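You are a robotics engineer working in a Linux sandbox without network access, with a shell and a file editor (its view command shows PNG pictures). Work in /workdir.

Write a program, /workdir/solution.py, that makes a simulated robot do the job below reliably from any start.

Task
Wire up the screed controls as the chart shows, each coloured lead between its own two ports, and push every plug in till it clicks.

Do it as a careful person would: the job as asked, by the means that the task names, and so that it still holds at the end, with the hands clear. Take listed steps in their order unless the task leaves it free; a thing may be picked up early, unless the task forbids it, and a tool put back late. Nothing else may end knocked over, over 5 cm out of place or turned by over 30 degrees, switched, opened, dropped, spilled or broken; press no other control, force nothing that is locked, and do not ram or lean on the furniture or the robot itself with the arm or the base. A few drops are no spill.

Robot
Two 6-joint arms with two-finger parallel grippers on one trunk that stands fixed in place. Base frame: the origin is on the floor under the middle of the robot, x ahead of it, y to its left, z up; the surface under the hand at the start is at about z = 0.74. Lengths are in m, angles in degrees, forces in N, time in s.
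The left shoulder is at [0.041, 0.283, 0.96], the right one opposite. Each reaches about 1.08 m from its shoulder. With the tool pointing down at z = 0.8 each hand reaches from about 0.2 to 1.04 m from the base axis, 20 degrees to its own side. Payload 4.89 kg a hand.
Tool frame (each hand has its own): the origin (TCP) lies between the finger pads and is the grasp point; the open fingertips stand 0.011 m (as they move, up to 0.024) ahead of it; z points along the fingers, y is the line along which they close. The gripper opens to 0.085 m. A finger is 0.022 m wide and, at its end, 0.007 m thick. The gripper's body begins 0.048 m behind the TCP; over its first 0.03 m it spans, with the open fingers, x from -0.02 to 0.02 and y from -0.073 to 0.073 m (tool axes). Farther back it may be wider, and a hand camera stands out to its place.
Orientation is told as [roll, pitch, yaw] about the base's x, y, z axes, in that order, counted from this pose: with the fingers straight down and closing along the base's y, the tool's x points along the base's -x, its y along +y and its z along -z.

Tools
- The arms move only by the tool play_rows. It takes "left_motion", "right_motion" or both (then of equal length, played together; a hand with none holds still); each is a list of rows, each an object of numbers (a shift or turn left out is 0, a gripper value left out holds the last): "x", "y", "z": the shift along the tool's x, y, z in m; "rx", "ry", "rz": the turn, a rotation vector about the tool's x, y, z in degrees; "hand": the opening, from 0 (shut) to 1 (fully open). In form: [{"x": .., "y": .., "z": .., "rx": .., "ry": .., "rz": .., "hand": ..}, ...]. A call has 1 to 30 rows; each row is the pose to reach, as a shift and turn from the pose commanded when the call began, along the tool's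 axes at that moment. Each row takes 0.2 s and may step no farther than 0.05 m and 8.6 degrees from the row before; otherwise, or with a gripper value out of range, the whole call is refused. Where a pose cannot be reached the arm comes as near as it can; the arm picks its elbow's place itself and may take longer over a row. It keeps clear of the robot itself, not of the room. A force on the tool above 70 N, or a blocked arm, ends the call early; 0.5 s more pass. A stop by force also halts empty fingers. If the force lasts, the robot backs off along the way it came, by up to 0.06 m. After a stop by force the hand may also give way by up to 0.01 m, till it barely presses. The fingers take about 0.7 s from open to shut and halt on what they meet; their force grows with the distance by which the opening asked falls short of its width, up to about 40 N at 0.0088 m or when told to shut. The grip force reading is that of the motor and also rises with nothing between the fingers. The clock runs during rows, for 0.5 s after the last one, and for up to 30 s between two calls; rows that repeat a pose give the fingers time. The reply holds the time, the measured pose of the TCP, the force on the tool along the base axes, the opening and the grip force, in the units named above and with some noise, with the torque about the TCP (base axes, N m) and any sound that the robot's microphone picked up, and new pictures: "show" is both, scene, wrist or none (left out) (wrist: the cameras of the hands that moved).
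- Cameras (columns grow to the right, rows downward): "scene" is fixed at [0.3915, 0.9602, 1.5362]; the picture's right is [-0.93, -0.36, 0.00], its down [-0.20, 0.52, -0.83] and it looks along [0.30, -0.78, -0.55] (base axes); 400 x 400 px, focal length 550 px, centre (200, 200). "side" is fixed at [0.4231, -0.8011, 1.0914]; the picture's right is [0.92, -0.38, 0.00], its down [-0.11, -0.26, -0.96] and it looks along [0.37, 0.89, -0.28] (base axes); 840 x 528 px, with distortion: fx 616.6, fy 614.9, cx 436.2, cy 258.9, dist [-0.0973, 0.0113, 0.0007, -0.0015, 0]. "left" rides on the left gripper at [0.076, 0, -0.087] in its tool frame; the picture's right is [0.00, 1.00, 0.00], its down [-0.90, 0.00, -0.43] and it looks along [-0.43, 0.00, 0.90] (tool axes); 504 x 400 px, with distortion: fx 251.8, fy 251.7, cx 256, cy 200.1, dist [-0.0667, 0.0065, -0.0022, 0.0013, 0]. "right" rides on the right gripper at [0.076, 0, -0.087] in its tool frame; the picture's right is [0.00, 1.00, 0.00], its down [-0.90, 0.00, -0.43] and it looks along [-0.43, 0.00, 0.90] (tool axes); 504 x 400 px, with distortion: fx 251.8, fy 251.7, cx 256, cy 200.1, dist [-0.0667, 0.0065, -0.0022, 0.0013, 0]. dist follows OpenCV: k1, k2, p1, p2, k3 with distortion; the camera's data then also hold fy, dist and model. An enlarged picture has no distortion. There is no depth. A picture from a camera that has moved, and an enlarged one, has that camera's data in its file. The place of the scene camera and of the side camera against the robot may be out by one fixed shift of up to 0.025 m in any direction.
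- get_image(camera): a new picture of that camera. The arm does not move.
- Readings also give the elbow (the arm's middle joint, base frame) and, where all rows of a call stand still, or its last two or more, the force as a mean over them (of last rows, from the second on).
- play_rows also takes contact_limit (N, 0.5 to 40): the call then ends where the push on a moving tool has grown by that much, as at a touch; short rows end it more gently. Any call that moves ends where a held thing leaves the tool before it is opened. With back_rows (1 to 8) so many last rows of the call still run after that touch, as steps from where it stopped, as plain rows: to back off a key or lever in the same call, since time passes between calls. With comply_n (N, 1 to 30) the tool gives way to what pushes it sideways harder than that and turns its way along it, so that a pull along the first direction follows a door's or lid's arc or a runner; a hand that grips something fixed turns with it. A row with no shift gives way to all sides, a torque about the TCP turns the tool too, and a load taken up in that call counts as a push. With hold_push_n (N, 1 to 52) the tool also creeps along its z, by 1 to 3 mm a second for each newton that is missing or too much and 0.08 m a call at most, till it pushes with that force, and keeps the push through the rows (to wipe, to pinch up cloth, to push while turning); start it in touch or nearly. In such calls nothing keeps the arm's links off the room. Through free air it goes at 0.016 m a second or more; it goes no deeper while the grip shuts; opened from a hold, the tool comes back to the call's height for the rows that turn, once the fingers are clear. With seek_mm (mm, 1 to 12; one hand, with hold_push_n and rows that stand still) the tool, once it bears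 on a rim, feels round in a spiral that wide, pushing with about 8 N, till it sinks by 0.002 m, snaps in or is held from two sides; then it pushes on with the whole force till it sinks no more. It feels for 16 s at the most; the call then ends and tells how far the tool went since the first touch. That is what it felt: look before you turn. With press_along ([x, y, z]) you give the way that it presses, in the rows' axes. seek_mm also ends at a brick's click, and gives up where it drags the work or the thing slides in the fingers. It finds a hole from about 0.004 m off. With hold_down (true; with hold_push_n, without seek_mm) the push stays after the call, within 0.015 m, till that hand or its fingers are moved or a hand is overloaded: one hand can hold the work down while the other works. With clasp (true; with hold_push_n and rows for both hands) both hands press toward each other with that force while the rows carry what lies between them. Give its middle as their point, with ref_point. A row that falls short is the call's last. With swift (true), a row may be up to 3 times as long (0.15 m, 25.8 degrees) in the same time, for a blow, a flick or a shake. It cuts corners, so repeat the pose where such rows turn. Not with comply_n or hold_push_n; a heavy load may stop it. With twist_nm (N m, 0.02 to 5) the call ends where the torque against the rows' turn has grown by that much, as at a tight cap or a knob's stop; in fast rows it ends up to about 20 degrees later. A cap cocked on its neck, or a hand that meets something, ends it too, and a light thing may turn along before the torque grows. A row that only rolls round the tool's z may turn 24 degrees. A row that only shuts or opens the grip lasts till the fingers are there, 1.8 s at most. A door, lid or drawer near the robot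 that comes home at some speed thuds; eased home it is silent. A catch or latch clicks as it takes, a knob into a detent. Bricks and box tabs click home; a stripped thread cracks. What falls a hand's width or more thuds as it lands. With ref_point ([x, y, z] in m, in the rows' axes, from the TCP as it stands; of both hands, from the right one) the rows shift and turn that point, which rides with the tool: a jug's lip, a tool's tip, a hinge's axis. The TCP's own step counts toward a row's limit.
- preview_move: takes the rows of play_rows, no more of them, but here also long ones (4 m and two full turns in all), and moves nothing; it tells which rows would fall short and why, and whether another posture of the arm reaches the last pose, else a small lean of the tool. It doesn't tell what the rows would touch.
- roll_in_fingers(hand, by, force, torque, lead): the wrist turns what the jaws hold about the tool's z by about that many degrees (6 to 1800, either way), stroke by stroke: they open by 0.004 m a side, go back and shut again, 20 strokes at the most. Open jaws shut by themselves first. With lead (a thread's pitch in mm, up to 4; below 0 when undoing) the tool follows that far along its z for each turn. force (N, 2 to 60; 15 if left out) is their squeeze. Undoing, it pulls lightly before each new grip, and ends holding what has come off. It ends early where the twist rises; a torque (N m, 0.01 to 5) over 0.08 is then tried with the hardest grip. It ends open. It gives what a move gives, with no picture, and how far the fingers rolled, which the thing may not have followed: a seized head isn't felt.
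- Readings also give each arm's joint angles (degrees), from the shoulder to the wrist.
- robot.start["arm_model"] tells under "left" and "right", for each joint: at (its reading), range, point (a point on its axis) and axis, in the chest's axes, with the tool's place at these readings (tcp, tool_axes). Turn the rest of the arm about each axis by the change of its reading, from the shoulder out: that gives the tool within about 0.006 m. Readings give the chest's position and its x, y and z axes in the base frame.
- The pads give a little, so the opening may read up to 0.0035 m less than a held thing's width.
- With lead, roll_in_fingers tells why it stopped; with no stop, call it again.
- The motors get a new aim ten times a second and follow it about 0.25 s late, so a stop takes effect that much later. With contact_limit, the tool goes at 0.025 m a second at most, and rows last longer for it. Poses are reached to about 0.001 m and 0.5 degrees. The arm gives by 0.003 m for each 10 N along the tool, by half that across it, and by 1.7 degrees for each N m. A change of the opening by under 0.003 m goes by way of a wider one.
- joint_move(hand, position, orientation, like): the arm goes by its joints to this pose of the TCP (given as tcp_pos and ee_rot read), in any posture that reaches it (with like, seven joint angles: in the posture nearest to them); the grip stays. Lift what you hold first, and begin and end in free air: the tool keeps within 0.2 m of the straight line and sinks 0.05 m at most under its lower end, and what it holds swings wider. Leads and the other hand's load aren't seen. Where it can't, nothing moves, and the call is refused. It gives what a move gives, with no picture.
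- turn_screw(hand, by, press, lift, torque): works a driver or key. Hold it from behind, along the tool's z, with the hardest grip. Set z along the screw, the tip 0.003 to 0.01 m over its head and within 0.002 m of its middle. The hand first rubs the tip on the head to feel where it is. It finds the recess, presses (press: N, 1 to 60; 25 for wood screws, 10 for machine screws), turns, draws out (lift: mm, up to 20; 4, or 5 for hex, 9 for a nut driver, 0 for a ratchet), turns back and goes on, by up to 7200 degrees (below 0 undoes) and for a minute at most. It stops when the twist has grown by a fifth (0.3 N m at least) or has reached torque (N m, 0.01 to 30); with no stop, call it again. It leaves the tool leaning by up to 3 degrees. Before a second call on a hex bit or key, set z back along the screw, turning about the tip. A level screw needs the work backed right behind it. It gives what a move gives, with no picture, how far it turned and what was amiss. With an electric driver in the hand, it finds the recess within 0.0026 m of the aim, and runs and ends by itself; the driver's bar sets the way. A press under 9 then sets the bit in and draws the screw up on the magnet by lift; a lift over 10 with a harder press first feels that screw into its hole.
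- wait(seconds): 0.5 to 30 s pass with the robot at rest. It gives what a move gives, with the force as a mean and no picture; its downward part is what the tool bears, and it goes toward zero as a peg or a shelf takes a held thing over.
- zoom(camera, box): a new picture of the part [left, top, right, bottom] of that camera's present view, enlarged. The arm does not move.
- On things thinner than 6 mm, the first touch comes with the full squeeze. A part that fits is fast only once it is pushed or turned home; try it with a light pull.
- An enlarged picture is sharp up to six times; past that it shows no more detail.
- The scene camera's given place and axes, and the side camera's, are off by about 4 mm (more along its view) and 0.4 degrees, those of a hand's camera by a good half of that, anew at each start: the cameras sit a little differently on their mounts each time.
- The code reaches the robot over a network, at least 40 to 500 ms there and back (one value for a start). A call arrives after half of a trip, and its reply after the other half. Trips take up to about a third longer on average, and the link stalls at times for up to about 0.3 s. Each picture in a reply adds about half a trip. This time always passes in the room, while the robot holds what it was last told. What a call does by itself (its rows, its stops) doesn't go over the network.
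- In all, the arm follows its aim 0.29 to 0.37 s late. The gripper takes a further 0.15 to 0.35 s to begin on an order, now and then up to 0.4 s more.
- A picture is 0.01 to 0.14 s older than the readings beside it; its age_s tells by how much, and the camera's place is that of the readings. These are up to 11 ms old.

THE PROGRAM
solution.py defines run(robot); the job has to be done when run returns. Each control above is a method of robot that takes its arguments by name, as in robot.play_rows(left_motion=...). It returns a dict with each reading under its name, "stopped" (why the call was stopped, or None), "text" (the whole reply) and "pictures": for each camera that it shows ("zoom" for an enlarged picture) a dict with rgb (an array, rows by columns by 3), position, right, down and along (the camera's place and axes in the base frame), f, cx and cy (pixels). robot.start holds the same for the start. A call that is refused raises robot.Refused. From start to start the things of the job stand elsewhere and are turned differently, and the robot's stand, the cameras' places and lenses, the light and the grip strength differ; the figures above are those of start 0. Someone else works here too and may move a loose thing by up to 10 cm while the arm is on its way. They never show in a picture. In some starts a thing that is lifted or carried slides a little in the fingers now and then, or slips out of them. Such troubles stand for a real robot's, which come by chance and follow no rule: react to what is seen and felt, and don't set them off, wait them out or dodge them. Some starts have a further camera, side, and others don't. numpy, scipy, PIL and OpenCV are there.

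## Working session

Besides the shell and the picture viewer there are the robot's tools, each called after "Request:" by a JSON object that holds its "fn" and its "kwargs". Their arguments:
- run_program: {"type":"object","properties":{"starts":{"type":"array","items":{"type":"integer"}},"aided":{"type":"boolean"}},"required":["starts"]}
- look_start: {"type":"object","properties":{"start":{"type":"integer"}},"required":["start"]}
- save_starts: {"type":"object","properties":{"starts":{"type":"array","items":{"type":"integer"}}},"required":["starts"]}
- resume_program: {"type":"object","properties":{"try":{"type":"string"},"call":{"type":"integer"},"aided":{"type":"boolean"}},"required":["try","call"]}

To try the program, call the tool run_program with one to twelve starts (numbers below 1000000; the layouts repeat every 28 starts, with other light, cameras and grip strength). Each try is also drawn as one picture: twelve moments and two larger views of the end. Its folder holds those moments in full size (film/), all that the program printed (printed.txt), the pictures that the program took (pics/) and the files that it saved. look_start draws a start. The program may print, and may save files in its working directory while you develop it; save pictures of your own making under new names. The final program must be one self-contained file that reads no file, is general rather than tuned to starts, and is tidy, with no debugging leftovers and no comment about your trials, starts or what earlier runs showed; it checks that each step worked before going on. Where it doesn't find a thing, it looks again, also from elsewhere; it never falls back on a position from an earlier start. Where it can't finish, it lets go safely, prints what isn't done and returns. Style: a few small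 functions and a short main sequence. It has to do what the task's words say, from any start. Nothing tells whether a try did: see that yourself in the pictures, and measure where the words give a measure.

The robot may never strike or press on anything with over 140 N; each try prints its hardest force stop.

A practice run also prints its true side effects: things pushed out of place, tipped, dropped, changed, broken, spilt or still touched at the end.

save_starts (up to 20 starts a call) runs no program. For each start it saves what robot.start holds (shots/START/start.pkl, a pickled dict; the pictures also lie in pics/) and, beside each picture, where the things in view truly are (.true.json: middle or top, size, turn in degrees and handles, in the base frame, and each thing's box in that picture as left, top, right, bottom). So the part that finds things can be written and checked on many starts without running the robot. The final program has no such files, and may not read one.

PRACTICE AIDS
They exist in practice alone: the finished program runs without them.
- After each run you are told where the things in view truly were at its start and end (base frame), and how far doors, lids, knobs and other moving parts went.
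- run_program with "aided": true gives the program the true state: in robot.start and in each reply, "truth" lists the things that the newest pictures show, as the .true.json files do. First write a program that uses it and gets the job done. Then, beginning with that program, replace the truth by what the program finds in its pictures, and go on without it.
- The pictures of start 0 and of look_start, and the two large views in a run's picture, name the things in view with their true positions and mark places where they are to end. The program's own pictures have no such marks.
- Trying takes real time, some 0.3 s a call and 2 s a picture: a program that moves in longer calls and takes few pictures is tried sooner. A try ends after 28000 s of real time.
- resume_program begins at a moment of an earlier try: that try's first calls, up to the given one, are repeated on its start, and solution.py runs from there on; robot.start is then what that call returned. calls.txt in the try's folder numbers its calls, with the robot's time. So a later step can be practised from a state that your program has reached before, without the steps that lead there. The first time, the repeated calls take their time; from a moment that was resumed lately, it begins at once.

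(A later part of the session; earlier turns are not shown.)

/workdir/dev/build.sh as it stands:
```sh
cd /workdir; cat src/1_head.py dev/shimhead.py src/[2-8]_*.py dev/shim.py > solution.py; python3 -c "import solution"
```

```bash
cd /workdir; cat src/5_hands.py
```

```text
# ---------------------------------------------------------------- the fingers over the bench

def approach(rig, bench, hand, pose):
    """Bring a hand, half open, to a pose over the bench while the other one makes room."""
    other, = set(SIDE) - {hand}
    midway = tool_pose((rig.aim[hand].position + pose.position) / 2, (rig.aim[hand].heading + pose.heading) / 2)
    aside = lookout(bench, other, np.array([-0.11, SIDE[other] * 0.17, 0]))
    if not rig.move({hand: [midway, pose], other: [aside]}, opening=0.05):
        raise Setback(f"the {hand} hand is held back")


def come_down(rig, hand, pose, opening):
    """Lower the fingers gently to a pose; gives how far short of it they were stopped."""
    rig.move({hand: [pose.shifted(0.05 * UP)]}, opening=opening)
    rig.settle(hand, pose.shifted(0.05 * UP))
    if not rig.move({hand: [pose]}, stride=0.01, contact_limit=TOUCH):
        return rig.pose(hand).position[2] - pose.position[2]
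    rig.settle(hand, pose)
    return 0.0


def let_go(rig, bench, hand):
    """Open the fingers a little and draw them straight up; if a cable clings to them, try other openings."""
    clear = bench.top + 0.15
    if rig.pose(hand).position[2] > clear and rig.width(hand) > 0.02:
        return
    for opening in (0.026, 0.05, 0.012, FULL_OPENING):
        rig.aim[hand] = start = rig.pose(hand)
        rig.grip(hand, opening)
        if rig.move({hand: [start.at_height(max(start.position[2], clear + 0.005))]}, stride=0.02, contact_limit=SNAG):
            return
        rig.move({hand: [start]}, stride=0.02, contact_limit=SNAG)


def open_place(rig, bench, scene, hand, colour, near):
    """An open place on the bench, near a point, at which this hand can lay a plug down."""
    others = cKDTree(np.r_[scene.points_of(set(COLOURS) - {colour})[:, :2], [[9, 9]]])
    raised = [bench.seat(port).point(np.arange(-0.12, 0, 0.01)) for port in scene.seated]

    def cost(place):
        room = others.query(place.point(np.linspace(-0.05, 0.025, 6))[:, :2])[0].min()
        return (distance_to(near, place.middle) - 8 * min(room, 0.03) - 8 * min(distance_to(place.middle, raised), 0.04)
                + (not rig.reaches(hand, Grasp().pose(bench, place, 0))))

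    return min((bench.place(colour, near[1] + y, clearance) for y in np.arange(-0.2, 0.21, 0.01)
                for clearance in (0.09, 0.12, 0.15, 0.18)), key=cost)


def plugs_near(bench, view, colour, middle, reach):
    """The plugs of a colour that a picture shows round a point, best first; there is at least one."""
    points = square(middle, reach)
    seen = find_plugs(colour, view.cover(points)[colour] * (bench.clearance(points) > 0.002), points)
    if not seen:
        raise Setback(f"no {colour} plug is where it was seen")
    return seen


# ---------------------------------------------------------------- picking up a plug

@dataclass
class Grasp:
    """Where the fingers come down round a plug."""
    along: float = -0.003
    across: float = 0.0
    opening: float = 0.030
    gap: float = 0.0015     # between fingertips and bench

    def pose(self, bench, plug, lean):
        axes = tool_pose(np.zeros(3), plug.yaw, lean).axes
        spot = plug.point(self.along) + self.across * plug.axes[:, 1]
        tip_height = bench.top + self.gap + FINGER_HALF_WIDTH * abs(np.sin(np.radians(lean)))
        return Pose(spot + axes[:, 2] * ((tip_height - spot[2]) / axes[2, 2] - FINGERTIP), axes)


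@dataclass
class Hold:
    """A plug in a hand: where its middle is in the tool's axes, and how the tool leans over it."""
    hand: str
    colour: str
    middle: np.ndarray
    lean: float

    def pose_for(self, plug):
        """The tool's pose that puts the held plug at the place of this one."""
        axes = tool_pose(np.zeros(3), plug.yaw, self.lean).axes
        return Pose(plug.middle - axes @ self.middle, axes)

    def plug_at(self, pose):
        return Plug(self.colour, pose.position + pose.axes @ self.middle, pose.heading)


def hold_of(hand, pose, plug, lean):
    """The hold that shutting the fingers in this pose gives; they centre the plug."""
    return Hold(hand, plug.colour, (plug.middle - pose.position) @ pose.axes * [1, 0, 1], lean)


def way_to_carry(rig, bench, plug, goal):
    """The hand, and its least lean, that can both pick the plug up and bring it to the goal; or None."""
    for lean in LEANS:
        for hand in sorted(SIDE, key=lambda h: -SIDE[h] * (plug.middle[1] + goal.middle[1])):
            pose = Grasp().pose(bench, plug, lean)
            end = hold_of(hand, pose, plug, lean).pose_for(goal).shifted(0.008 * goal.axes[:, 0])
            if rig.reaches(hand, pose.shifted(HOVER * UP)) and rig.reaches(hand, end):
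                return hand, lean
    return None


def look_closely(rig, bench, hand, plug, lean):
    """Hover over a plug till it is seen where it was expected; gives it, and the picture."""
    for _ in range(3):
        approach(rig, bench, hand, Grasp().pose(bench, plug, lean).shifted(HOVER * UP))
        expected, view = plug, rig.zoom(hand, box_around(plug.middle, [0.05, 0.05, 0]))
        plug = min(plugs_near(bench, view, plug.colour, plug.middle, 0.05),
                   key=lambda seen: distance_to(seen.middle, expected.middle) - 0.05 * seen.score)
        if distance_to(plug.middle, expected.middle) < 0.012 and abs(turn_between(expected.yaw, plug.yaw)) < 20:
            return plug, view
    raise Setback(f"the {plug.colour} plug does not lie still")


def plan_grasp(bench, scene, plug, leads):
    """The best way to put the fingers down round a plug amid the leads, and its cost: 1 or more means no way."""
    far_off = [np.full((1, 3), 9.0)]
    bodies = [p.point(np.linspace(-0.010, 0.012, 5)) for p in scene.loose if distance_to(p.middle, plug.middle) > 0.012]
    bodies = plug.local(np.concatenate(bodies + far_off))
    raised = plug.local(np.concatenate([bench.seat(port).point(np.linspace(-0.035, 0.012, 8)) for port in scene.seated] + far_off))
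    along, across = plug.local(leads[plug.colour])
    own_cable = leads[plug.colour][(abs(across) > 0.0105) | (along > 0.018)]
    cables = plug.local(np.concatenate([own_cable] + [lead for colour, lead in leads.items() if colour != plug.colour]))
    lying_across = np.sum((abs(cables[1]) < 0.005) & (cables[0] > BODY_REAR) & (cables[0] < BODY_FRONT + 0.003))

    def cost(g):
        def room(things, thickness):
            outside = [abs(things[0] - g.along) - FINGER_HALF_WIDTH, abs(things[1] - g.across) - g.opening / 2 - thickness]
            return np.hypot(*np.maximum(outside, 0))

        corners = [plug.point(g.along + a) + (g.across + b * (g.opening / 2 + 0.028)) * plug.axes[:, 1]
                   for a in (-0.013, 0.013) for b in (-1, 1)]
        swept = np.sum(room(cables, 0.007) < 0.0015)
        return (abs(g.along + 0.003) * 15 + abs(g.across) * 15 + (0.030 - g.opening) * 12 + lying_across / 25
                + (swept / 12 if g.gap < 0.004 else 0.4 + swept / 1000)
                + 250 * max(0, PLUG_RADIUS - room(bodies, 0.007).min())
                + 40 * max(0, PLUG_RADIUS - room(bodies, 0.014).min())
                + 500 * max(0, PLUG_RADIUS + 0.002 - room(raised, 0.016).min())
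                + 500 * max(0, 0.002 - bench.clearance(np.array(corners)).min()))

    best = min((Grasp(along, k * (opening - 0.019) / 2, opening, gap) for along in (-0.003, -0.007, -0.011)
                for opening in (0.030, 0.025, 0.021) for k in (0, -1, 1) for gap in (0.0015, 0.005)), key=cost)
    return best, cost(best)


def check_hold(rig, hold):
    """Look between the fingers; gives the hold with any slide of the plug taken in."""
    plug = hold.plug_at(rig.pose(hold.hand))
    view = rig.zoom(hold.hand, box_around(plug.middle, [0.028, 0.02, 0.005]))
    slide = slide_of(view, plug)
    DBG("hold", rig, hold, slide)
    if slide is None or not 0.012 < rig.width(hold.hand) < 0.0165:
        raise Setback(f"the {hold.colour} plug is not in the fingers")
    cover = view.cover(crown(plug, np.linspace(BODY_REAR, BODY_FRONT - 0.002, 20) + slide))
    if sum(part.mean() for colour, part in cover.items() if colour != hold.colour) > 0.15:
        raise Setback(f"another lead lies across the {hold.colour} plug")
    return hold_of(hold.hand, rig.pose(hold.hand), replace(plug, middle=plug.point(slide)), hold.lean)


def take(rig, bench, scene, plug, hand, lean):
    """Grip a plug's body from above."""
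    plug, view = look_closely(rig, bench, hand, plug, lean)
    points = square(plug.middle - 0.004 * UP, 0.04)
    leads = {colour: points[(part > 0.5) & (bench.clearance(points) > 0.002)] for colour, part in view.cover(points).items()}
    grasp, cost = plan_grasp(bench, scene, plug, leads)
    DBG("grasp", rig, plug, grasp, cost)
    if cost >= 1 or come_down(rig, hand, grasp.pose(bench, plug, lean), grasp.opening) + grasp.gap > 0.0058:
        raise Setback(f"there is no room for the fingers at the {plug.colour} plug")
    hold = hold_of(hand, rig.pose(hand), plug, lean)
    rig.grip(hand, 0)
    return check_hold(rig, hold)


def carry(rig, bench, hold, goal, partner=None):
    """Take the held plug to above a goal, high enough for its cable to sweep nothing; tells whether it got there."""
    start = hold.plug_at(rig.pose(hold.hand))
    clear = start.middle - max(0, 0.033 - bench.clearance(start.middle)) * frame(bench.yaw)[:, 0]
    course = [replace(start, middle=clear + 0.005 * UP)]
    for share in np.linspace(0, 1, 5):
        middle = clear + share * (goal.middle - clear)
        slack = max(0, EASY_SPAN ** 2 - distance_to(middle, partner.middle) ** 2) ** 0.5 if partner else 0
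        middle[2] = bench.top + PLUG_RADIUS + np.clip(slack * (share < 1), LOW, HIGH)
        course.append(Plug(hold.colour, middle, start.yaw + share * turn_between(start.yaw, goal.yaw)))
    return rig.move({hold.hand: [hold.pose_for(plug) for plug in course]}, contact_limit=SNAG)


def put_down(rig, bench, hold, place):
    """Lay the held plug on the bench, as near to a place as its cable lets it go."""
    carry(rig, bench, hold, place)
    above = hold.plug_at(rig.pose(hold.hand))
    below = replace(above, middle=np.r_[above.middle[:2], bench.top + PLUG_RADIUS + 0.0005])
    rig.move({hold.hand: [hold.pose_for(below)]}, stride=0.01, contact_limit=TOUCH)


# ---------------------------------------------------------------- seating a plug

def before(seat):
    """A plug lined up with a port, a little way off."""
    return replace(seat, middle=seat.point(COLLAR_FRONT - PIN_TIP - 0.012))


def clicked(rig):
    return [sound for sound in rig.sounds if sound in ("snap", "click", "pop")][-1:] in (["snap"], ["click"])


def short_of(rig, hold, seat):
    """How much deeper the held plug has to go."""
    return -seat.local(hold.plug_at(rig.pose(hold.hand)).middle)[0]


def insert(rig, hold, seat):
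    """Push the pin into its port, feeling for the hole if need be; tells whether it went in."""
    hand, inward = hold.hand, seat.axes[:, 0]
    rig.settle(hand, hold.pose_for(before(seat)))
    rig.sounds.clear()
    rig.move({hand: [hold.pose_for(seat).shifted(0.007 * inward)]}, stride=0.002, contact_limit=17)
    DBG("push", rig, hold, short_of(rig, hold, seat))
    if not clicked(rig) and short_of(rig, hold, seat) > 0.004:
        rig.play({hand: [{}] * 3}, hold_push_n=20, seek_mm=8, press_along=(inward @ rig.aim[hand].axes).tolist())
        DBG("seek", rig, hold, short_of(rig, hold, seat))
    return clicked(rig) or short_of(rig, check_hold(rig, hold), seat) < 0.006


def press_home(rig, hold, seat):
    """Let the inserted plug line itself up, grip it anew and push it right in; tells whether it has clicked."""
    hand = hold.hand
    for force in (17, 26):
        rig.aim[hand] = rig.pose(hand)
        rig.grip(hand, 0.022)
        if rig.grip(hand, 0) < 0.012:
            return False
        rig.move({hand: [rig.aim[hand].shifted(0.014 * seat.axes[:, 0])]}, stride=0.002, contact_limit=force)
        DBG("press", rig, hold, short_of(rig, hold, seat))
        if clicked(rig):
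            return True
    return False


def holds_fast(rig, hand, inward):
    """Draw the tool back till it pulls lightly on the plug; tells whether the plug stayed."""
    start = rig.pose(hand).position
    for _ in range(4):
        rig.play({hand: [{}] * 3})
        lacking = 3 - np.dot(rig.reading[hand + "_mean force"], inward)
        if lacking < 1:
            break
        rig.move({hand: [rig.aim[hand].shifted(-min(lacking / 3500, 0.006) * inward)]}, stride=0.003)
    DBG("ease", rig, hand, lacking, (start - rig.pose(hand).position) @ inward)
    return (start - rig.pose(hand).position) @ inward < 0.002 and clicked(rig)


def plug_in(rig, hold, seat):
    """Seat the held plug, which is above its place before the port, and try it with a light pull."""
    hand, inward = hold.hand, seat.axes[:, 0]
    if not rig.move({hand: [hold.pose_for(before(seat))]}, contact_limit=SNAG):
        raise Setback(f"the {hold.colour} plug cannot be brought to its port")
    for _ in range(2):
        hold = check_hold(rig, hold)
        if not -0.014 < hold.middle[0] < 0.004:
            raise Setback(f"the {hold.colour} plug has slid in the fingers")
        if insert(rig, hold, seat) and press_home(rig, hold, seat) and holds_fast(rig, hand, inward):
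            return
        rig.aim[hand] = rig.pose(hand)
        rig.move({hand: [rig.aim[hand].shifted(-0.02 * inward)]}, stride=0.004)
    raise Setback(f"the {hold.colour} plug did not click")


def partner_of(bench, scene, plug):
    """The plug at the other end of the lead, or None if it is not in sight."""
    seats = [bench.seat(port) for port in bench.ports_of(plug.colour) if port in scene.seated]
    return next((other for other in seats + scene.plugs_of(plug.colour) if other is not plug), None)


def seat_plug(rig, bench, scene, plug, port):
    """Take a plug to a port and seat it. If that fails, it is laid down before the fingers open."""
    seat, retreat = bench.seat(port), plug
    hold = take(rig, bench, scene, plug, *way_to_carry(rig, bench, plug, seat))
    try:
        if not carry(rig, bench, hold, before(seat), partner_of(bench, scene, plug)):
            raise Setback(f"the {plug.colour} lead was caught or lost on the way")
        retreat = open_place(rig, bench, scene, hold.hand, plug.colour, seat.middle)
        plug_in(rig, hold, seat)
    except Setback:
        if rig.width(hold.hand) > EMPTY:
            put_down(rig, bench, hold, retreat)
        raise


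# ---------------------------------------------------------------- moving a lead by its cable

def pinch_pose(spot, tilt=0.0):
    """The pose in which the fingertips hold a cable at a spot, with the tool tilted away from the robot."""
    axes = frame(0, tilt) @ tool_pose(np.zeros(3), spot.yaw).axes
    return Pose(spot.middle - (FINGERTIP - CABLE_RADIUS) * axes[:, 2], axes)


def view_lead(rig, bench, scene, hand, colour):
    """A picture of one whole lead from above, with what hangs over the bench's edge; and its middle."""
    points = scene.leads[colour]
    points = np.r_[points, points[bench.clearance(points) > BENCH_DEPTH - 0.01] - 0.1 * AHEAD]
    middle, half = (points.max(0) + points.min(0)) / 2, np.ptp(points, axis=0) / 2
    approach(rig, bench, hand, tool_pose(bench.place(colour, middle[1], 0.25, height=0.25).middle, 90 * SIDE[hand]))
    return rig.zoom(hand, box_around(middle, half + [0.03, 0.04, 0])), middle


def best_spot(bench, scene, progress, view, course, wanted):
    """The spot with the most room for the fingers near a wanted length along a cable's course; and its length."""
    raised = [bench.seat(port).point(np.linspace(-0.04, 0, 5)) for port in scene.seated]
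    costs = {k: clutter_at(view, spot) + 1000 * abs(k * CABLE_STEP - wanted) + 60 * progress.tries_at(spot)
             for k, spot in enumerate(course)
             if k >= 3 and 0.045 < bench.clearance(spot.middle) < BENCH_DEPTH + 0.1 and distance_to(spot.middle, raised) > 0.036}
    if not costs:
        raise Setback(f"the {course[0].colour} cable cannot be gripped")
    k = min(costs, key=costs.get)
    DBG("spot", None, course[0].colour, len(course), k, round(costs[k]), course[k].middle.round(3), round(course[k].yaw))
    progress.tried.append(course[k].middle)
    return course[k], k * CABLE_STEP


def pinch(rig, bench, hand, spot):
    """Grip a cable at a spot, either way round; gives the spot with the tool's heading."""
    yaw = turn_between(180 * (abs(turn_between(30 * SIDE[hand], spot.yaw)) > 90), spot.yaw)
    spot = Plug(spot.colour, np.r_[spot.middle[:2], bench.top + CABLE_RADIUS], yaw)
    approach(rig, bench, hand, pinch_pose(spot).shifted(HOVER * UP))
    seen = find_cable(rig.zoom(hand, box_around(spot.middle, [0.05, 0.05, 0])), spot)
    if not seen:
        raise Setback(f"the {spot.colour} cable is not where it was seen")
    sag = np.clip(0.35 * (bench.clearance(seen.middle) - BENCH_DEPTH - 0.035), 0, 0.016)
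    come_down(rig, hand, pinch_pose(seen).shifted(-sag * UP), 0.022)
    width = rig.grip(hand, 0)
    DBG("pinch", rig, hand, ((seen.middle - spot.middle) * 1e3).round(1), round(seen.yaw - spot.yaw), rig.reading[hand + "_tcp_pos"][2], width)
    if not EMPTY < width < 0.0065:
        raise Setback(f"the {spot.colour} cable is not in the fingers")
    return seen


def swing(low, ahead):
    """Poses, from the bench up, that swing a gripped lead about its plugs till it hangs a level shift ahead."""
    shift = np.r_[ahead[:2], ARC_HEIGHT]
    return [pinch_pose(replace(low, middle=low.middle + shift * [on, on, up]), TILT * up) for on, up in ARC]


def landing(bench, colour, y, yaw):
    """The poses, from above down, that lay a hanging lead out at y with its plugs toward the boxes."""
    low = bench.place(colour, y, BENCH_DEPTH - 0.003, height=CABLE_RADIUS + 0.003)
    return swing(replace(low, yaw=bench.yaw + np.copysign(90, yaw)), 0.215 * low.axes[:, 0])[::-1]


def lay_out(rig, bench, scene, progress, colour, hand, y):
    """Lift a whole lead by the middle of its cable, let it hang out, and lay it down at y."""
    view, middle = view_lead(rig, bench, scene, hand, colour)
    plugs = plugs_near(bench, view, colour, middle, 0.22)[:2]
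    course = max((follow_cable(view, plug) for plug in plugs), key=len)
    spot, length = best_spot(bench, scene, progress, view, course, CABLE_LENGTH / 2)
    spot, feet = pinch(rig, bench, hand, spot), np.mean([plug.middle for plug in plugs], 0)
    rise = swing(spot, bench.place(colour, feet[1], max(bench.clearance(feet), 0.13)).middle - spot.middle)
    fall = landing(bench, colour, y, spot.yaw)
    hang = bench.top + FINGERTIP + HANG + min(abs(length - CABLE_LENGTH / 2), 0.1)
    rig.move({hand: rise + [rise[-1].at_height(hang), fall[0].at_height(hang)] + fall}, contact_limit=SNAG)
    DBG("laid", rig, rig.reading["stopped"], rig.width(hand), rig.reading[hand + "_tcp_pos"])
    here = rig.pose(hand).position
    if np.linalg.norm(here - fall[-1].position) > 0.015:
        below = [pose for pose in landing(bench, colour, here[1], spot.yaw) if pose.position[2] < here[2]]
        if below and rig.width(hand) > EMPTY:
            rig.move({hand: below}, contact_limit=SNAG)
        raise Setback(f"the {colour} lead was caught or lost on the way")


def draw_out(rig, bench, scene, progress, colour, port):
    """Free the loose plug of a half-wired lead: grip the cable behind it and lay it in an open place near its port."""
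    seated, = [bench.seat(other) for other in bench.ports_of(colour, but=[port])]
    plugs = [plug for plug in scene.plugs_of(colour) if plug.score > 0.75]
    hand = "left" if bench.ports[port, 1] + (plugs + [seated])[0].middle[1] > 0 else "right"
    view, _ = view_lead(rig, bench, scene, hand, colour)
    course = follow_cable(view, plugs[0]) if plugs else [
        replace(spot, yaw=turn_between(180, spot.yaw)) for spot in reversed(follow_cable(view, seated))]
    spot, length = best_spot(bench, scene, progress, view, course, 0.015)
    held, hanging = pinch(rig, bench, hand, spot), (min(length, 0.1) + 0.075) * UP
    place = open_place(rig, bench, scene, hand, colour, bench.seat(port).point(-0.1))
    turned = replace(held, yaw=np.clip(held.yaw + turn_between(spot.yaw, place.yaw), -120, 120))
    path = [(held, spot.point(-0.03) + 0.03 * UP), (held, spot.point(-0.04) + hanging), (turned, place.point(-0.03) + hanging)]
    rig.move({hand: [pinch_pose(replace(way, middle=middle)) for way, middle in path]}, contact_limit=SNAG)
    rig.move({hand: [pinch_pose(replace(turned, middle=place.point(PLUG_TAIL - min(length, 0.1))))]}, contact_limit=SNAG)
```

```bash
cd /workdir; cat dev/shimhead.py dev/shim.py dev/sum.py; sh dev/build.sh; wc -l solution.py
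```

```text
DEV = {"events": []}
DEV_RIG = [None]
def DBG(tag, rig, *a):
    rig = DEV_RIG[0] = rig or DEV_RIG[0]
    r = rig.reading
    def f(x): return np.array2string(np.array(x) * 1e3, precision=1, suppress_small=True, separator=",").replace(" ", "")
    def true_near(colour, p):
        T = [t for t in (DEV.get("truth") or []) if t["name"] == colour + " plug"]
        return min(T, key=lambda t: np.linalg.norm(t["centre"] - p)) if T else None
    s = ""
    if tag == "bench":
        DEV["bench"] = (a[0].ports, a[0].wiring, rig.mount, rig.wood)
        DEV["base"] = rig.base
        s = f"{''.join(c[0] for c in a[0].wiring)} top {a[0].top:.4f} yaw {a[0].yaw:.2f} p0 {f(a[0].ports[0])}"
    elif tag == "step":
        sc, colour, plug, port, cost, ready, relaid = a
        s = f"{colour} {'ready' if ready else 'park'} cost {cost:.2f} relaid {relaid} | {len(sc.loose)}+{''.join(map(str, sorted(sc.seated)))} " + " ".join(sorted(u[0] + ">" + l[0] for u, l in sc.stacked))
        s += " | " + " ".join(f"{'*' * (p is plug)}{f(p.middle[:2])} y{p.yaw:.0f} s{p.score:.2f}" for p in sc.plugs_of(colour)) + f" -> {port}"
    elif tag == "grasp":
        plug, g, cost = a
        t = true_near(plug.colour, plug.middle)
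        s = f"{f([g.along, g.across, g.opening, g.gap])} cost {cost:.2f} sc {plug.score:.2f}"
        if t: s += f" err {f((plug.middle - t['centre']) @ plug.axes)} yaw {(plug.yaw - t['yaw']) % 180 - 90:.0f} tilt {t['tilt']}"
    elif tag == "hold":
        hold, slide = a
        plug = hold.plug_at(rig.pose(hold.hand))
        t = true_near(plug.colour, plug.middle)
        s = f"{hold.hand[0]} lean {hold.lean} w {r[hold.hand + '_width']} slide {None if slide is None else round(slide * 1e3, 1)}"
        if t: s += f" true {f((t['centre'] - plug.middle) @ plug.axes)} tilt {t['tilt']}"
    elif tag in ("push", "seek", "press"):
        s = f"missing {a[1] * 1e3:.1f} {rig.sounds} F {r[a[0].hand + '_force']} rot {r[a[0].hand + '_ee_rot']} {(r['stopped'] or '')[30:75]}"
    elif tag == "before":
        return
    else:
        s = " ".join(str(round(x, 4)) if isinstance(x, float) else str(x) for x in a)
    line = f"{DEV.get('n')} t{r['clock']} {tag} {s}"
    DEV["events"].append(line)
    with open("events.txt", "a") as o: o.write(line + "\n")


# ======== dev shim
_run = run
def run(robot):
    import pickle, traceback
    log = []
    class Proxy:
        start = robot.start
        Refused = robot.Refused
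        def __getattr__(self, name):
            def call(**kw):
                r = getattr(robot, name)(**kw)
                import inspect
                who = [f.function for f in inspect.stack(0)[1:6]]
                log.append((name, kw, {k: (v if k != "pictures" else {c: {a: b for a, b in p.items() if a != "rgb"} for c, p in v.items()}) for k, v in r.items()}, who))
                DEV["truth"] = r.get("truth") or DEV.get("truth")
                DEV["n"] = len(log)
                return r
            return call
    try:
        _run(Proxy())
    finally:
        pickle.dump((log, DEV), open("calls.pkl", "wb"))
import sys,glob,re
for a in sys.argv[1:]:
  for d in sorted(glob.glob(f'/workdir/runs/{a}*'),key=lambda d:int(d.split('start')[1])):
    try: L=open(d+'/events.txt').read().splitlines()
    except: print(d,'no events'); continue
    out=[]
    for l in L:
        w=l.split()
        if w[2]=='step': c=w[3][0]; out.append(c.upper()); park=w[4]=='park'
        elif w[2]=='spot': out[-1]=c+("_" if park else "~")
        elif w[2]=='setback': out.append(f"[{w[0]}:{' '.join(w[3:])[-34:]}]")
        elif w[2] in('seek',): out.append(f"<{w[0]}:{w[2]}>")
    print(d.split('/')[-1],L[-1].split()[1],''.join(out))
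1226 solution.py
```

Request:
{"fn": "run_program", "kwargs": {"starts": [84,86,88,91,92,93,94,95,96,97,105,106], "aided": true}}

```text
start 84: the program ran to its end; ended at 845 s after 404 calls; force stops 0; side effects: none; picture: runs/017_start84/film.png
truly, at the start (base frame, m): red lead middle [0.668, -0.222, 0.743]; red plug middle [0.733, -0.122, 0.747], turned -52.0 degrees; red plug middle [0.78, -0.182, 0.747], turned -52.0 degrees; yellow lead middle [0.708, 0.3, 0.743]; yellow plug middle [0.821, 0.336, 0.747], turned -91.0 degrees; yellow plug middle [0.82, 0.26, 0.747], turned -91.0 degrees; blue lead middle [0.709, -0.071, 0.743]; blue plug middle [0.818, -0.024, 0.747], turned -84.0 degrees; blue plug middle [0.826, -0.099, 0.747], turned -84.0 degrees; green lead middle [0.721, 0.12, 0.743]; green plug middle [0.805, 0.205, 0.747], turned -63.0 degrees; green plug middle [0.839, 0.137, 0.747], turned -63.0 degrees; purple lead middle [0.719, -0.371, 0.743]; purple plug middle [0.817, -0.303, 0.747], turned -74.0 degrees; purple plug middle [0.838, -0.376, 0.747], turned -74.0 degrees
truly, at the end (base frame, m): red lead middle [0.768, 0.029, 0.759]; red plug middle [0.875, 0.11, 0.776], turned -90.0 degrees; red plug middle [0.874, -0.055, 0.777], turned -92.0 degrees; yellow lead middle [0.775, 0.111, 0.757]; yellow plug middle [0.875, 0.22, 0.776], turned -90.0 degrees; yellow plug middle [0.875, 0.001, 0.776], turned -90.0 degrees; blue lead middle [0.764, -0.15, 0.757]; blue plug middle [0.875, -0.111, 0.776], turned -90.0 degrees; blue plug middle [0.875, -0.2, 0.776], turned -90.0 degrees; green lead middle [0.764, 0.326, 0.758]; green plug middle [0.875, 0.375, 0.776], turned -90.0 degrees; green plug middle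 [0.875, 0.28, 0.776], turned -90.0 degrees; purple lead middle [0.764, -0.312, 0.758]; purple plug middle [0.875, -0.26, 0.776], turned -90.0 degrees; purple plug middle [0.875, -0.36, 0.776], turned -90.0 degrees
All ten plugs have clicked into their ports.

start 86: the program ran to its end; ended at 1117 s after 424 calls; force stops 0; side effects: none; picture: runs/017_start86/film.png
truly, at the start (base frame, m): red lead middle [0.721, -0.191, 0.743]; red plug middle [0.84, -0.197, 0.747], turned -111.0 degrees; red plug middle [0.812, -0.268, 0.747], turned -111.0 degrees; yellow lead middle [0.649, 0.283, 0.743]; yellow plug middle [0.769, 0.275, 0.747], turned -112.0 degrees; yellow plug middle [0.74, 0.205, 0.747], turned -112.0 degrees; blue lead middle [0.701, -0.053, 0.743]; blue plug middle [0.812, -0.009, 0.747], turned -87.0 degrees; blue plug middle [0.816, -0.085, 0.747], turned -87.0 degrees; green lead middle [0.621, 0.089, 0.743]; green plug middle [0.74, 0.097, 0.747], turned -105.0 degrees; green plug middle [0.721, 0.024, 0.747], turned -105.0 degrees; purple lead middle [0.599, -0.334, 0.743]; purple plug middle [0.705, -0.278, 0.747], turned -81.0 degrees; purple plug middle [0.717, -0.353, 0.747], turned -81.0 degrees
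truly, at the end (base frame, m): red lead middle [0.768, -0.022, 0.758]; red plug middle [0.875, 0.06, 0.776], turned -90.0 degrees; red plug middle [0.875, -0.105, 0.777], turned -91.0 degrees; yellow lead middle [0.776, 0.061, 0.757]; yellow plug middle [0.875, 0.17, 0.776], turned -90.0 degrees; yellow plug middle [0.875, -0.049, 0.776], turned -90.0 degrees; blue lead middle [0.764, -0.203, 0.757]; blue plug middle [0.875, -0.161, 0.776], turned -90.0 degrees; blue plug middle [0.875, -0.25, 0.776], turned -90.0 degrees; green lead middle [0.764, 0.276, 0.758]; green plug middle [0.875, 0.325, 0.776], turned -90.0 degrees; green plug middle [0.875, 0.23, 0.776], turned -90.0 degrees; purple lead middle [0.764, -0.362, 0.758]; purple plug middle [0.875, -0.31, 0.776], turned -90.0 degrees; purple plug middle [0.875, -0.41, 0.776], turned -90.0 degrees
All ten plugs have clicked into their ports.

start 88: the program ran to its end; ended at 918 s after 423 calls; force stops 0; side effects: none; picture: runs/017_start88/film.png
truly, at the start (base frame, m): red lead middle [0.674, -0.157, 0.743]; red plug middle [0.782, -0.106, 0.747], turned -83.0 degrees; red plug middle [0.791, -0.182, 0.747], turned -83.0 degrees; yellow lead middle [0.685, 0.298, 0.743]; yellow plug middle [0.797, 0.338, 0.747], turned -89.0 degrees; yellow plug middle [0.798, 0.262, 0.747], turned -89.0 degrees; blue lead middle [0.692, 0.0, 0.743]; blue plug middle [0.811, 0.015, 0.747], turned -101.0 degrees; blue plug middle [0.796, -0.059, 0.747], turned -101.0 degrees; green lead middle [0.663, 0.117, 0.743]; green plug middle [0.768, 0.174, 0.747], turned -80.0 degrees; green plug middle [0.781, 0.099, 0.747], turned -80.0 degrees; purple lead middle [0.592, -0.277, 0.742];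 purple plug middle [0.699, -0.226, 0.747], turned -83.0 degrees; purple plug middle [0.708, -0.301, 0.747], turned -83.0 degrees
truly, at the end (base frame, m): red lead middle [0.768, 0.03, 0.759]; red plug middle [0.875, 0.11, 0.776], turned -90.0 degrees; red plug middle [0.874, -0.055, 0.777], turned -91.0 degrees; yellow lead middle [0.775, 0.112, 0.758]; yellow plug middle [0.875, 0.22, 0.776], turned -90.0 degrees; yellow plug middle [0.875, 0.002, 0.776], turned -90.0 degrees; blue lead middle [0.764, -0.153, 0.757]; blue plug middle [0.875, -0.111, 0.776], turned -90.0 degrees; blue plug middle [0.875, -0.2, 0.776], turned -90.0 degrees; green lead middle [0.764, 0.326, 0.758]; green plug middle [0.875, 0.375, 0.776], turned -90.0 degrees; green plug middle [0.875, 0.28, 0.776], turned -90.0 degrees; purple lead middle [0.764, -0.311, 0.758]; purple plug middle [0.875, -0.26, 0.776], turned -90.0 degrees; purple plug middle [0.875, -0.36, 0.776], turned -90.0 degrees
All ten plugs have clicked into their ports.

start 91: the program ran to its end; ended at 838 s after 392 calls; force stops 0; side effects: none; picture: runs/017_start91/film.png
truly, at the start (base frame, m): red lead middle [0.653, -0.096, 0.745]; red plug middle [0.74, -0.014, 0.748], turned -64.0 degrees; red plug middle [0.772, -0.084, 0.747], turned -66.0 degrees; yellow lead middle [0.673, 0.348, 0.743]; yellow plug middle [0.793, 0.351, 0.747], turned -108.0 degrees; yellow plug middle [0.77, 0.278, 0.747], turned -108.0 degrees; blue lead middle [0.725, -0.04, 0.743]; blue plug middle [0.815, 0.038, 0.747], turned -68.0 degrees; blue plug middle [0.844, -0.033, 0.747], turned -68.0 degrees; green lead middle [0.65, 0.202, 0.743]; green plug middle [0.769, 0.21, 0.747], turned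 -105.0 degrees; green plug middle [0.749, 0.137, 0.747], turned -105.0 degrees; purple lead middle [0.728, -0.325, 0.743]; purple plug middle [0.807, -0.235, 0.747], turned -60.0 degrees; purple plug middle [0.845, -0.3, 0.747], turned -60.0 degrees
truly, at the end (base frame, m): red lead middle [0.768, 0.029, 0.759]; red plug middle [0.875, 0.11, 0.776], turned -90.0 degrees; red plug middle [0.874, -0.055, 0.777], turned -91.0 degrees; yellow lead middle [0.775, 0.111, 0.758]; yellow plug middle [0.875, 0.22, 0.776], turned -90.0 degrees; yellow plug middle [0.875, 0.001, 0.776], turned -90.0 degrees; blue lead middle [0.764, -0.153, 0.757]; blue plug middle [0.875, -0.111, 0.776], turned -90.0 degrees; blue plug middle [0.875, -0.2, 0.776], turned -90.0 degrees; green lead middle [0.764, 0.329, 0.759]; green plug middle [0.875, 0.375, 0.776], turned -90.0 degrees; green plug middle [0.875, 0.28, 0.776], turned -90.0 degrees; purple lead middle [0.764, -0.312, 0.758]; purple plug middle [0.875, -0.26, 0.776], turned -90.0 degrees; purple plug middle [0.875, -0.36, 0.776], turned -90.0 degrees
All ten plugs have clicked into their ports.

start 92: the program ran to its end; ended at 908 s after 401 calls; force stops 0; side effects: none; picture: runs/017_start92/film.png
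truly, at the start (base frame, m): red lead middle [0.701, -0.019, 0.743]; red plug middle [0.819, 0.004, 0.747], turned -98.0 degrees; red plug middle [0.806, -0.071, 0.747], turned -96.0 degrees; yellow lead middle [0.629, 0.366, 0.743]; yellow plug middle [0.715, 0.449, 0.747], turned -65.0 degrees; yellow plug middle [0.747, 0.38, 0.747], turned -65.0 degrees; blue lead middle [0.641, 0.007, 0.745]; blue plug middle [0.767, 0.036, 0.747], turned -90.0 degrees; blue plug middle [0.739, -0.046, 0.747], turned -93.0 degrees; green lead middle [0.719, 0.101, 0.743]; green plug middle [0.813, 0.175, 0.747], turned -69.0 degrees; green plug middle [0.839, 0.104, 0.747], turned -70.0 degrees; purple lead middle [0.64, -0.112, 0.743]; purple plug middle [0.757, -0.138, 0.747], turned -121.0 degrees; purple plug middle [0.718, -0.203, 0.747], turned -121.0 degrees
truly, at the end (base frame, m): red lead middle [0.768, 0.127, 0.757]; red plug middle [0.875, 0.21, 0.776], turned -90.0 degrees; red plug middle [0.875, 0.045, 0.776], turned -90.0 degrees; yellow lead middle [0.775, 0.211, 0.759]; yellow plug middle [0.875, 0.32, 0.775], turned -90.0 degrees; yellow plug middle [0.875, 0.101, 0.776], turned -90.0 degrees; blue lead middle [0.764, -0.055, 0.759]; blue plug middle [0.875, -0.011, 0.776], turned -90.0 degrees; blue plug middle [0.874, -0.1, 0.777], turned -90.0 degrees; green lead middle [0.764, 0.427, 0.758]; green plug middle [0.875, 0.475, 0.775], turned -90.0 degrees; green plug middle [0.875, 0.38, 0.776], turned -90.0 degrees; purple lead middle [0.764, -0.209, 0.758]; purple plug middle [0.875, -0.16, 0.776], turned -90.0 degrees; purple plug middle [0.875, -0.26, 0.776], turned -90.0 degrees
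All ten plugs have clicked into their ports.

start 93: the program ran to its end; ended at 870 s after 401 calls; force stops 0; side effects: none; picture: runs/017_start93/film.png
truly, at the start (base frame, m): red lead middle [0.664, -0.169, 0.743]; red plug middle [0.75, -0.087, 0.747], turned -65.0 degrees; red plug middle [0.782, -0.156, 0.747], turned -65.0 degrees; yellow lead middle [0.629, 0.289, 0.743]; yellow plug middle [0.737, 0.34, 0.747], turned -83.0 degrees; yellow plug middle [0.746, 0.265, 0.747], turned -83.0 degrees; blue lead middle [0.707, 0.026, 0.743]; blue plug middle [0.824, 0.051, 0.747], turned -96.0 degrees; blue plug middle [0.816, -0.024, 0.747], turned -96.0 degrees; green lead middle [0.682, 0.15, 0.743]; green plug middle [0.789, 0.202, 0.747], turned -83.0 degrees; green plug middle [0.799, 0.126, 0.747], turned -83.0 degrees; purple lead middle [0.713, -0.34, 0.743]; purple plug middle [0.821, -0.288, 0.747], turned -83.0 degrees; purple plug middle [0.83, -0.364, 0.747], turned -83.0 degrees
truly, at the end (base frame, m): red lead middle [0.768, 0.029, 0.759]; red plug middle [0.875, 0.11, 0.776], turned -90.0 degrees; red plug middle [0.874, -0.055, 0.777], turned -91.0 degrees; yellow lead middle [0.775, 0.112, 0.758]; yellow plug middle [0.875, 0.22, 0.776], turned -90.0 degrees; yellow plug middle [0.875, 0.001, 0.776], turned -90.0 degrees; blue lead middle [0.764, -0.154, 0.757]; blue plug middle [0.875, -0.111, 0.776], turned -90.0 degrees; blue plug middle [0.875, -0.2, 0.776], turned -90.0 degrees; green lead middle [0.764, 0.329, 0.759]; green plug middle [0.875, 0.375, 0.776], turned -90.0 degrees; green plug middle [0.875, 0.28, 0.776], turned -90.0 degrees; purple lead middle [0.764, -0.311, 0.758]; purple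 plug middle [0.875, -0.26, 0.776], turned -90.0 degrees; purple plug middle [0.875, -0.36, 0.776], turned -90.0 degrees
All ten plugs have clicked into their ports.

start 94: the program ran to its end; ended at 836 s after 392 calls; force stops 0; side effects: none; picture: runs/017_start94/film.png
truly, at the start (base frame, m): red lead middle [0.706, -0.083, 0.743]; red plug middle [0.823, -0.061, 0.747], turned -98.0 degrees; red plug middle [0.812, -0.136, 0.747], turned -98.0 degrees; yellow lead middle [0.625, 0.274, 0.743]; yellow plug middle [0.744, 0.269, 0.747], turned -111.0 degrees; yellow plug middle [0.717, 0.198, 0.747], turned -111.0 degrees; blue lead middle [0.714, 0.024, 0.743]; blue plug middle [0.795, 0.111, 0.747], turned -62.0 degrees; blue plug middle [0.831, 0.044, 0.747], turned -62.0 degrees; green lead middle [0.612, 0.036, 0.744]; green plug middle [0.695, 0.122, 0.747], turned -62.0 degrees; green plug middle [0.73, 0.056, 0.747], turned -63.0 degrees; purple lead middle [0.693, -0.217, 0.743]; purple plug middle [0.806, -0.179, 0.747], turned -90.0 degrees; purple plug middle [0.806, -0.255, 0.747], turned -90.0 degrees
truly, at the end (base frame, m): red lead middle [0.768, 0.079, 0.759]; red plug middle [0.875, 0.16, 0.776], turned -90.0 degrees; red plug middle [0.874, -0.005, 0.777], turned -91.0 degrees; yellow lead middle [0.775, 0.161, 0.758]; yellow plug middle [0.875, 0.27, 0.776], turned -90.0 degrees; yellow plug middle [0.875, 0.051, 0.776], turned -90.0 degrees; blue lead middle [0.764, -0.104, 0.756]; blue plug middle [0.875, -0.061, 0.776], turned -90.0 degrees; blue plug middle [0.875, -0.15, 0.776], turned -90.0 degrees; green lead middle [0.764, 0.379, 0.758]; green plug middle [0.875, 0.425, 0.776], turned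 -90.0 degrees; green plug middle [0.875, 0.33, 0.776], turned -90.0 degrees; purple lead middle [0.764, -0.259, 0.758]; purple plug middle [0.875, -0.21, 0.776], turned -90.0 degrees; purple plug middle [0.875, -0.31, 0.776], turned -90.0 degrees
All ten plugs have clicked into their ports.

start 95: the program ran to its end; ended at 874 s after 395 calls; force stops 0; side effects: none; picture: runs/017_start95/film.png
truly, at the start (base frame, m): red lead middle [0.688, -0.168, 0.743]; red plug middle [0.786, -0.102, 0.747], turned -75.0 degrees; red plug middle [0.806, -0.175, 0.747], turned -75.0 degrees; yellow lead middle [0.611, 0.208, 0.743]; yellow plug middle [0.707, 0.279, 0.747], turned -72.0 degrees; yellow plug middle [0.73, 0.207, 0.747], turned -72.0 degrees; blue lead middle [0.663, 0.095, 0.743]; blue plug middle [0.781, 0.114, 0.747], turned -99.0 degrees; blue plug middle [0.769, 0.039, 0.747], turned -99.0 degrees; green lead middle [0.725, 0.223, 0.745]; green plug middle [0.844, 0.248, 0.747], turned -104.0 degrees; green plug middle [0.826, 0.174, 0.747], turned -103.0 degrees; purple lead middle [0.695, -0.317, 0.743]; purple plug middle [0.801, -0.262, 0.747], turned -81.0 degrees; purple plug middle [0.812, -0.337, 0.747], turned -81.0 degrees
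truly, at the end (base frame, m): red lead middle [0.768, 0.079, 0.759]; red plug middle [0.875, 0.16, 0.776], turned -90.0 degrees; red plug middle [0.874, -0.005, 0.777], turned -91.0 degrees; yellow lead middle [0.775, 0.161, 0.758]; yellow plug middle [0.875, 0.27, 0.776], turned -90.0 degrees; yellow plug middle [0.875, 0.051, 0.776], turned -90.0 degrees; blue lead middle [0.764, -0.102, 0.757]; blue plug middle [0.875, -0.061, 0.776], turned -90.0 degrees; blue plug middle [0.875, -0.15, 0.776], turned -90.0 degrees; green lead middle [0.766, 0.368, 0.758]; green plug middle [0.875, 0.425, 0.776], turned -90.0 degrees; green plug middle [0.875, 0.33, 0.776], turned -90.0 degrees; purple lead middle [0.764, -0.261, 0.758]; purple plug middle [0.875, -0.21, 0.776], turned -90.0 degrees; purple plug middle [0.875, -0.31, 0.776], turned -90.0 degrees
All ten plugs have clicked into their ports.

start 96: the program ran to its end; ended at 881 s after 400 calls; force stops 0; side effects: none; picture: runs/017_start96/film.png
truly, at the start (base frame, m): red lead middle [0.659, -0.148, 0.743]; red plug middle [0.768, -0.161, 0.747], turned -115.0 degrees; red plug middle [0.767, -0.188, 0.747], turned -96.0 degrees; yellow lead middle [0.709, 0.34, 0.743]; yellow plug middle [0.819, 0.386, 0.747], turned -86.0 degrees; yellow plug middle [0.824, 0.31, 0.747], turned -86.0 degrees; blue lead middle [0.71, -0.048, 0.743]; blue plug middle [0.81, 0.016, 0.747], turned -79.0 degrees; blue plug middle [0.829, -0.058, 0.747], turned -76.0 degrees; green lead middle [0.713, 0.215, 0.743]; green plug middle [0.831, 0.233, 0.747], turned -100.0 degrees; green plug middle [0.818, 0.158, 0.747], turned -100.0 degrees; purple lead middle [0.627, -0.301, 0.743]; purple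 plug middle [0.734, -0.249, 0.747], turned -83.0 degrees; purple plug middle [0.743, -0.325, 0.747], turned -83.0 degrees
truly, at the end (base frame, m): red lead middle [0.768, 0.03, 0.758]; red plug middle [0.875, 0.11, 0.776], turned -90.0 degrees; red plug middle [0.875, -0.055, 0.776], turned -90.0 degrees; yellow lead middle [0.775, 0.112, 0.762]; yellow plug middle [0.875, 0.22, 0.776], turned -90.0 degrees; yellow plug middle [0.874, 0.001, 0.777], turned -91.0 degrees; blue lead middle [0.764, -0.157, 0.758]; blue plug middle [0.875, -0.111, 0.776], turned -90.0 degrees; blue plug middle [0.875, -0.2, 0.776], turned -90.0 degrees; green lead middle [0.764, 0.329, 0.759]; green plug middle [0.875, 0.375, 0.776], turned -90.0 degrees; green plug middle [0.874, 0.28, 0.776], turned -90.0 degrees; purple lead middle [0.764, -0.311, 0.758]; purple plug middle [0.875, -0.26, 0.776], turned -90.0 degrees; purple plug middle [0.875, -0.36, 0.776], turned -90.0 degrees
All ten plugs have clicked into their ports.

start 97: the program ran to its end; ended at 952 s after 444 calls; force stops 0; side effects: none; picture: runs/017_start97/film.png
truly, at the start (base frame, m): red lead middle [0.715, -0.195, 0.743]; red plug middle [0.819, -0.135, 0.747], turned -79.0 degrees; red plug middle [0.833, -0.21, 0.747], turned -79.0 degrees; yellow lead middle [0.67, 0.142, 0.745]; yellow plug middle [0.784, 0.178, 0.747], turned -91.0 degrees; yellow plug middle [0.783, 0.103, 0.747], turned -93.0 degrees; blue lead middle [0.663, -0.041, 0.743]; blue plug middle [0.77, 0.01, 0.747], turned -83.0 degrees; blue plug middle [0.779, -0.065, 0.747], turned -83.0 degrees; green lead middle [0.729, 0.108, 0.743]; green plug middle [0.844, 0.139, 0.747], turned -93.0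 degrees; green plug middle [0.84, 0.063, 0.747], turned -93.0 degrees; purple lead middle [0.648, -0.352, 0.743]; purple plug middle [0.744, -0.281, 0.747], turned -72.0 degrees; purple plug middle [0.767, -0.354, 0.747], turned -72.0 degrees
truly, at the end (base frame, m): red lead middle [0.768, -0.022, 0.758]; red plug middle [0.875, 0.06, 0.776], turned -90.0 degrees; red plug middle [0.875, -0.105, 0.776], turned -90.0 degrees; yellow lead middle [0.775, 0.062, 0.761]; yellow plug middle [0.875, 0.17, 0.776], turned -90.0 degrees; yellow plug middle [0.875, -0.049, 0.776], turned -90.0 degrees; blue lead middle [0.764, -0.204, 0.759]; blue plug middle [0.875, -0.161, 0.776], turned -90.0 degrees; blue plug middle [0.875, -0.25, 0.777], turned -90.0 degrees; green lead middle [0.764, 0.279, 0.758]; green plug middle [0.875, 0.325, 0.776], turned -90.0 degrees; green plug middle [0.875, 0.23, 0.776], turned -90.0 degrees; purple lead middle [0.764, -0.361, 0.759]; purple plug middle [0.875, -0.31, 0.776], turned -90.0 degrees; purple plug middle [0.875, -0.41, 0.776], turned -90.0 degrees
Looking again: there is no room for the fingers at the green plug.
Looking again: there is no room for the fingers at the green plug.
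All ten plugs have clicked into their ports.

start 105: the program ran to its end; ended at 1037 s after 441 calls; force stops 0; side effects: none; picture: runs/017_start105/film.png
truly, at the start (base frame, m): red lead middle [0.646, -0.227, 0.743]; red plug middle [0.73, -0.143, 0.747], turned -64.0 degrees; red plug middle [0.764, -0.211, 0.747], turned -64.0 degrees; yellow lead middle [0.719, 0.291, 0.743]; yellow plug middle [0.829, 0.335, 0.747], turned -87.0 degrees; yellow plug middle [0.834, 0.259, 0.747], turned -87.0 degrees; blue lead middle [0.718, -0.009, 0.743]; blue plug middle [0.837, -0.009, 0.747], turned -108.0 degrees; blue plug middle [0.814, -0.081, 0.747], turned -108.0 degrees; green lead middle [0.64, 0.05, 0.745]; green plug middle [0.741, 0.112, 0.747], turned -76.0 degrees; green plug middle [0.759, 0.04, 0.747], turned -78.0 degrees; purple lead middle [0.706, -0.413, 0.743]; purple plug middle [0.815, -0.364, 0.747], turned -85.0 degrees; purple plug middle [0.821, -0.44, 0.747], turned -85.0 degrees
truly, at the end (base frame, m): red lead middle [0.768, -0.023, 0.758]; red plug middle [0.875, 0.06, 0.776], turned -90.0 degrees; red plug middle [0.875, -0.105, 0.776], turned -90.0 degrees; yellow lead middle [0.775, 0.06, 0.759]; yellow plug middle [0.875, 0.17, 0.776], turned -89.0 degrees; yellow plug middle [0.875, -0.049, 0.776], turned -90.0 degrees; blue lead middle [0.764, -0.208, 0.759]; blue plug middle [0.875, -0.161, 0.776], turned -90.0 degrees; blue plug middle [0.875, -0.25, 0.776], turned -90.0 degrees; green lead middle [0.764, 0.276, 0.759]; green plug middle [0.875, 0.325, 0.776], turned -90.0 degrees; green plug middle [0.875, 0.23, 0.776], turned -90.0 degrees; purple lead middle [0.764, -0.361, 0.758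]; purple plug middle [0.875, -0.31, 0.776], turned -90.0 degrees; purple plug middle [0.875, -0.41, 0.776], turned -90.0 degrees
All ten plugs have clicked into their ports.

start 106: the program ran to its end; ended at 814 s after 385 calls; force stops 0; side effects: none; picture: runs/017_start106/film.png
truly, at the start (base frame, m): red lead middle [0.695, 0.015, 0.743]; red plug middle [0.813, 0.006, 0.747], turned -114.0 degrees; red plug middle [0.784, -0.064, 0.747], turned -112.0 degrees; yellow lead middle [0.65, 0.462, 0.743]; yellow plug middle [0.769, 0.455, 0.747], turned -112.0 degrees; yellow plug middle [0.74, 0.385, 0.747], turned -112.0 degrees; blue lead middle [0.644, 0.105, 0.745]; blue plug middle [0.759, 0.142, 0.747], turned -87.0 degrees; blue plug middle [0.755, 0.076, 0.748], turned -87.0 degrees; green lead middle [0.621, 0.199, 0.743]; green plug middle [0.712, 0.277, 0.747], turned -68.0 degrees; green plug middle [0.74, 0.207, 0.747], turned -68.0 degrees; purple lead middle [0.71, -0.207, 0.743]; purple plug middle [0.83, -0.21, 0.747], turned -110.0 degrees; purple plug middle [0.803, -0.281, 0.747], turned -110.0 degrees
truly, at the end (base frame, m): red lead middle [0.768, 0.128, 0.758]; red plug middle [0.875, 0.21, 0.776], turned -90.0 degrees; red plug middle [0.875, 0.045, 0.776], turned -90.0 degrees; yellow lead middle [0.775, 0.21, 0.76]; yellow plug middle [0.875, 0.32, 0.776], turned -90.0 degrees; yellow plug middle [0.875, 0.101, 0.776], turned -90.0 degrees; blue lead middle [0.764, -0.054, 0.76]; blue plug middle [0.875, -0.011, 0.776], turned -90.0 degrees; blue plug middle [0.874, -0.1, 0.777], turned -90.0 degrees; green lead middle [0.764, 0.429, 0.759]; green plug middle [0.875, 0.475, 0.776], turned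 -90.0 degrees; green plug middle [0.875, 0.38, 0.776], turned -90.0 degrees; purple lead middle [0.764, -0.209, 0.758]; purple plug middle [0.875, -0.16, 0.776], turned -90.0 degrees; purple plug middle [0.875, -0.26, 0.776], turned -90.0 degrees
All ten plugs have clicked into their ports.
```

```bash
cd /workdir; python3 dev/sum.py 017; grep -h "setback" runs/017_*/events.txt; grep -h " hold " runs/017_*/events.txt | awk '{print $10}' | sort -n | sed -n '1,5p;$p'; grep -h " press " runs/017_*/events.txt | awk '{print $5}' | sort -n | sed -n '1,3p;$p'
```

```text
017_start84 t835.8 g_r_PPBBy~YYGGr~RR
017_start86 t1102.7 PPg_r_BBy~YYGGr~RR
017_start88 t907.8 PPg_r_BBy~YYGGr~RR
017_start91 t828.1 PPr_BBy_GGy~YYr~RR
017_start92 t896.8 PPb_g_RRBBy~YYGG
017_start93 t859.6 PPr_BBy_GGy~YYr~RR
017_start94 t825.7 PPg~GGr_BBYYr~RR
017_start95 t862.1 g~GGr_PPBBYYr~RR
017_start96 t869.9 PPr_BBr~RRy_GG<323:seek>YY
017_start97 t940.7 PPb_y_GG[163: for the fingers at the green plug]G[176: for the fingers at the green plug]g~GRRBBy~YY
017_start105 t1025.0 PPy_g~GGb_RRb~BBy~YY
017_start106 t804.1 PPb_y_GGRRBBy~YY
163 t368.2 setback there is no room for the fingers at the green plug
176 t390.4 setback there is no room for the fingers at the green plug
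-3.5
-3.3
-3.1
-3.1
-3.1
1.1
-1.6
-1.2
-1.0
1.4
```

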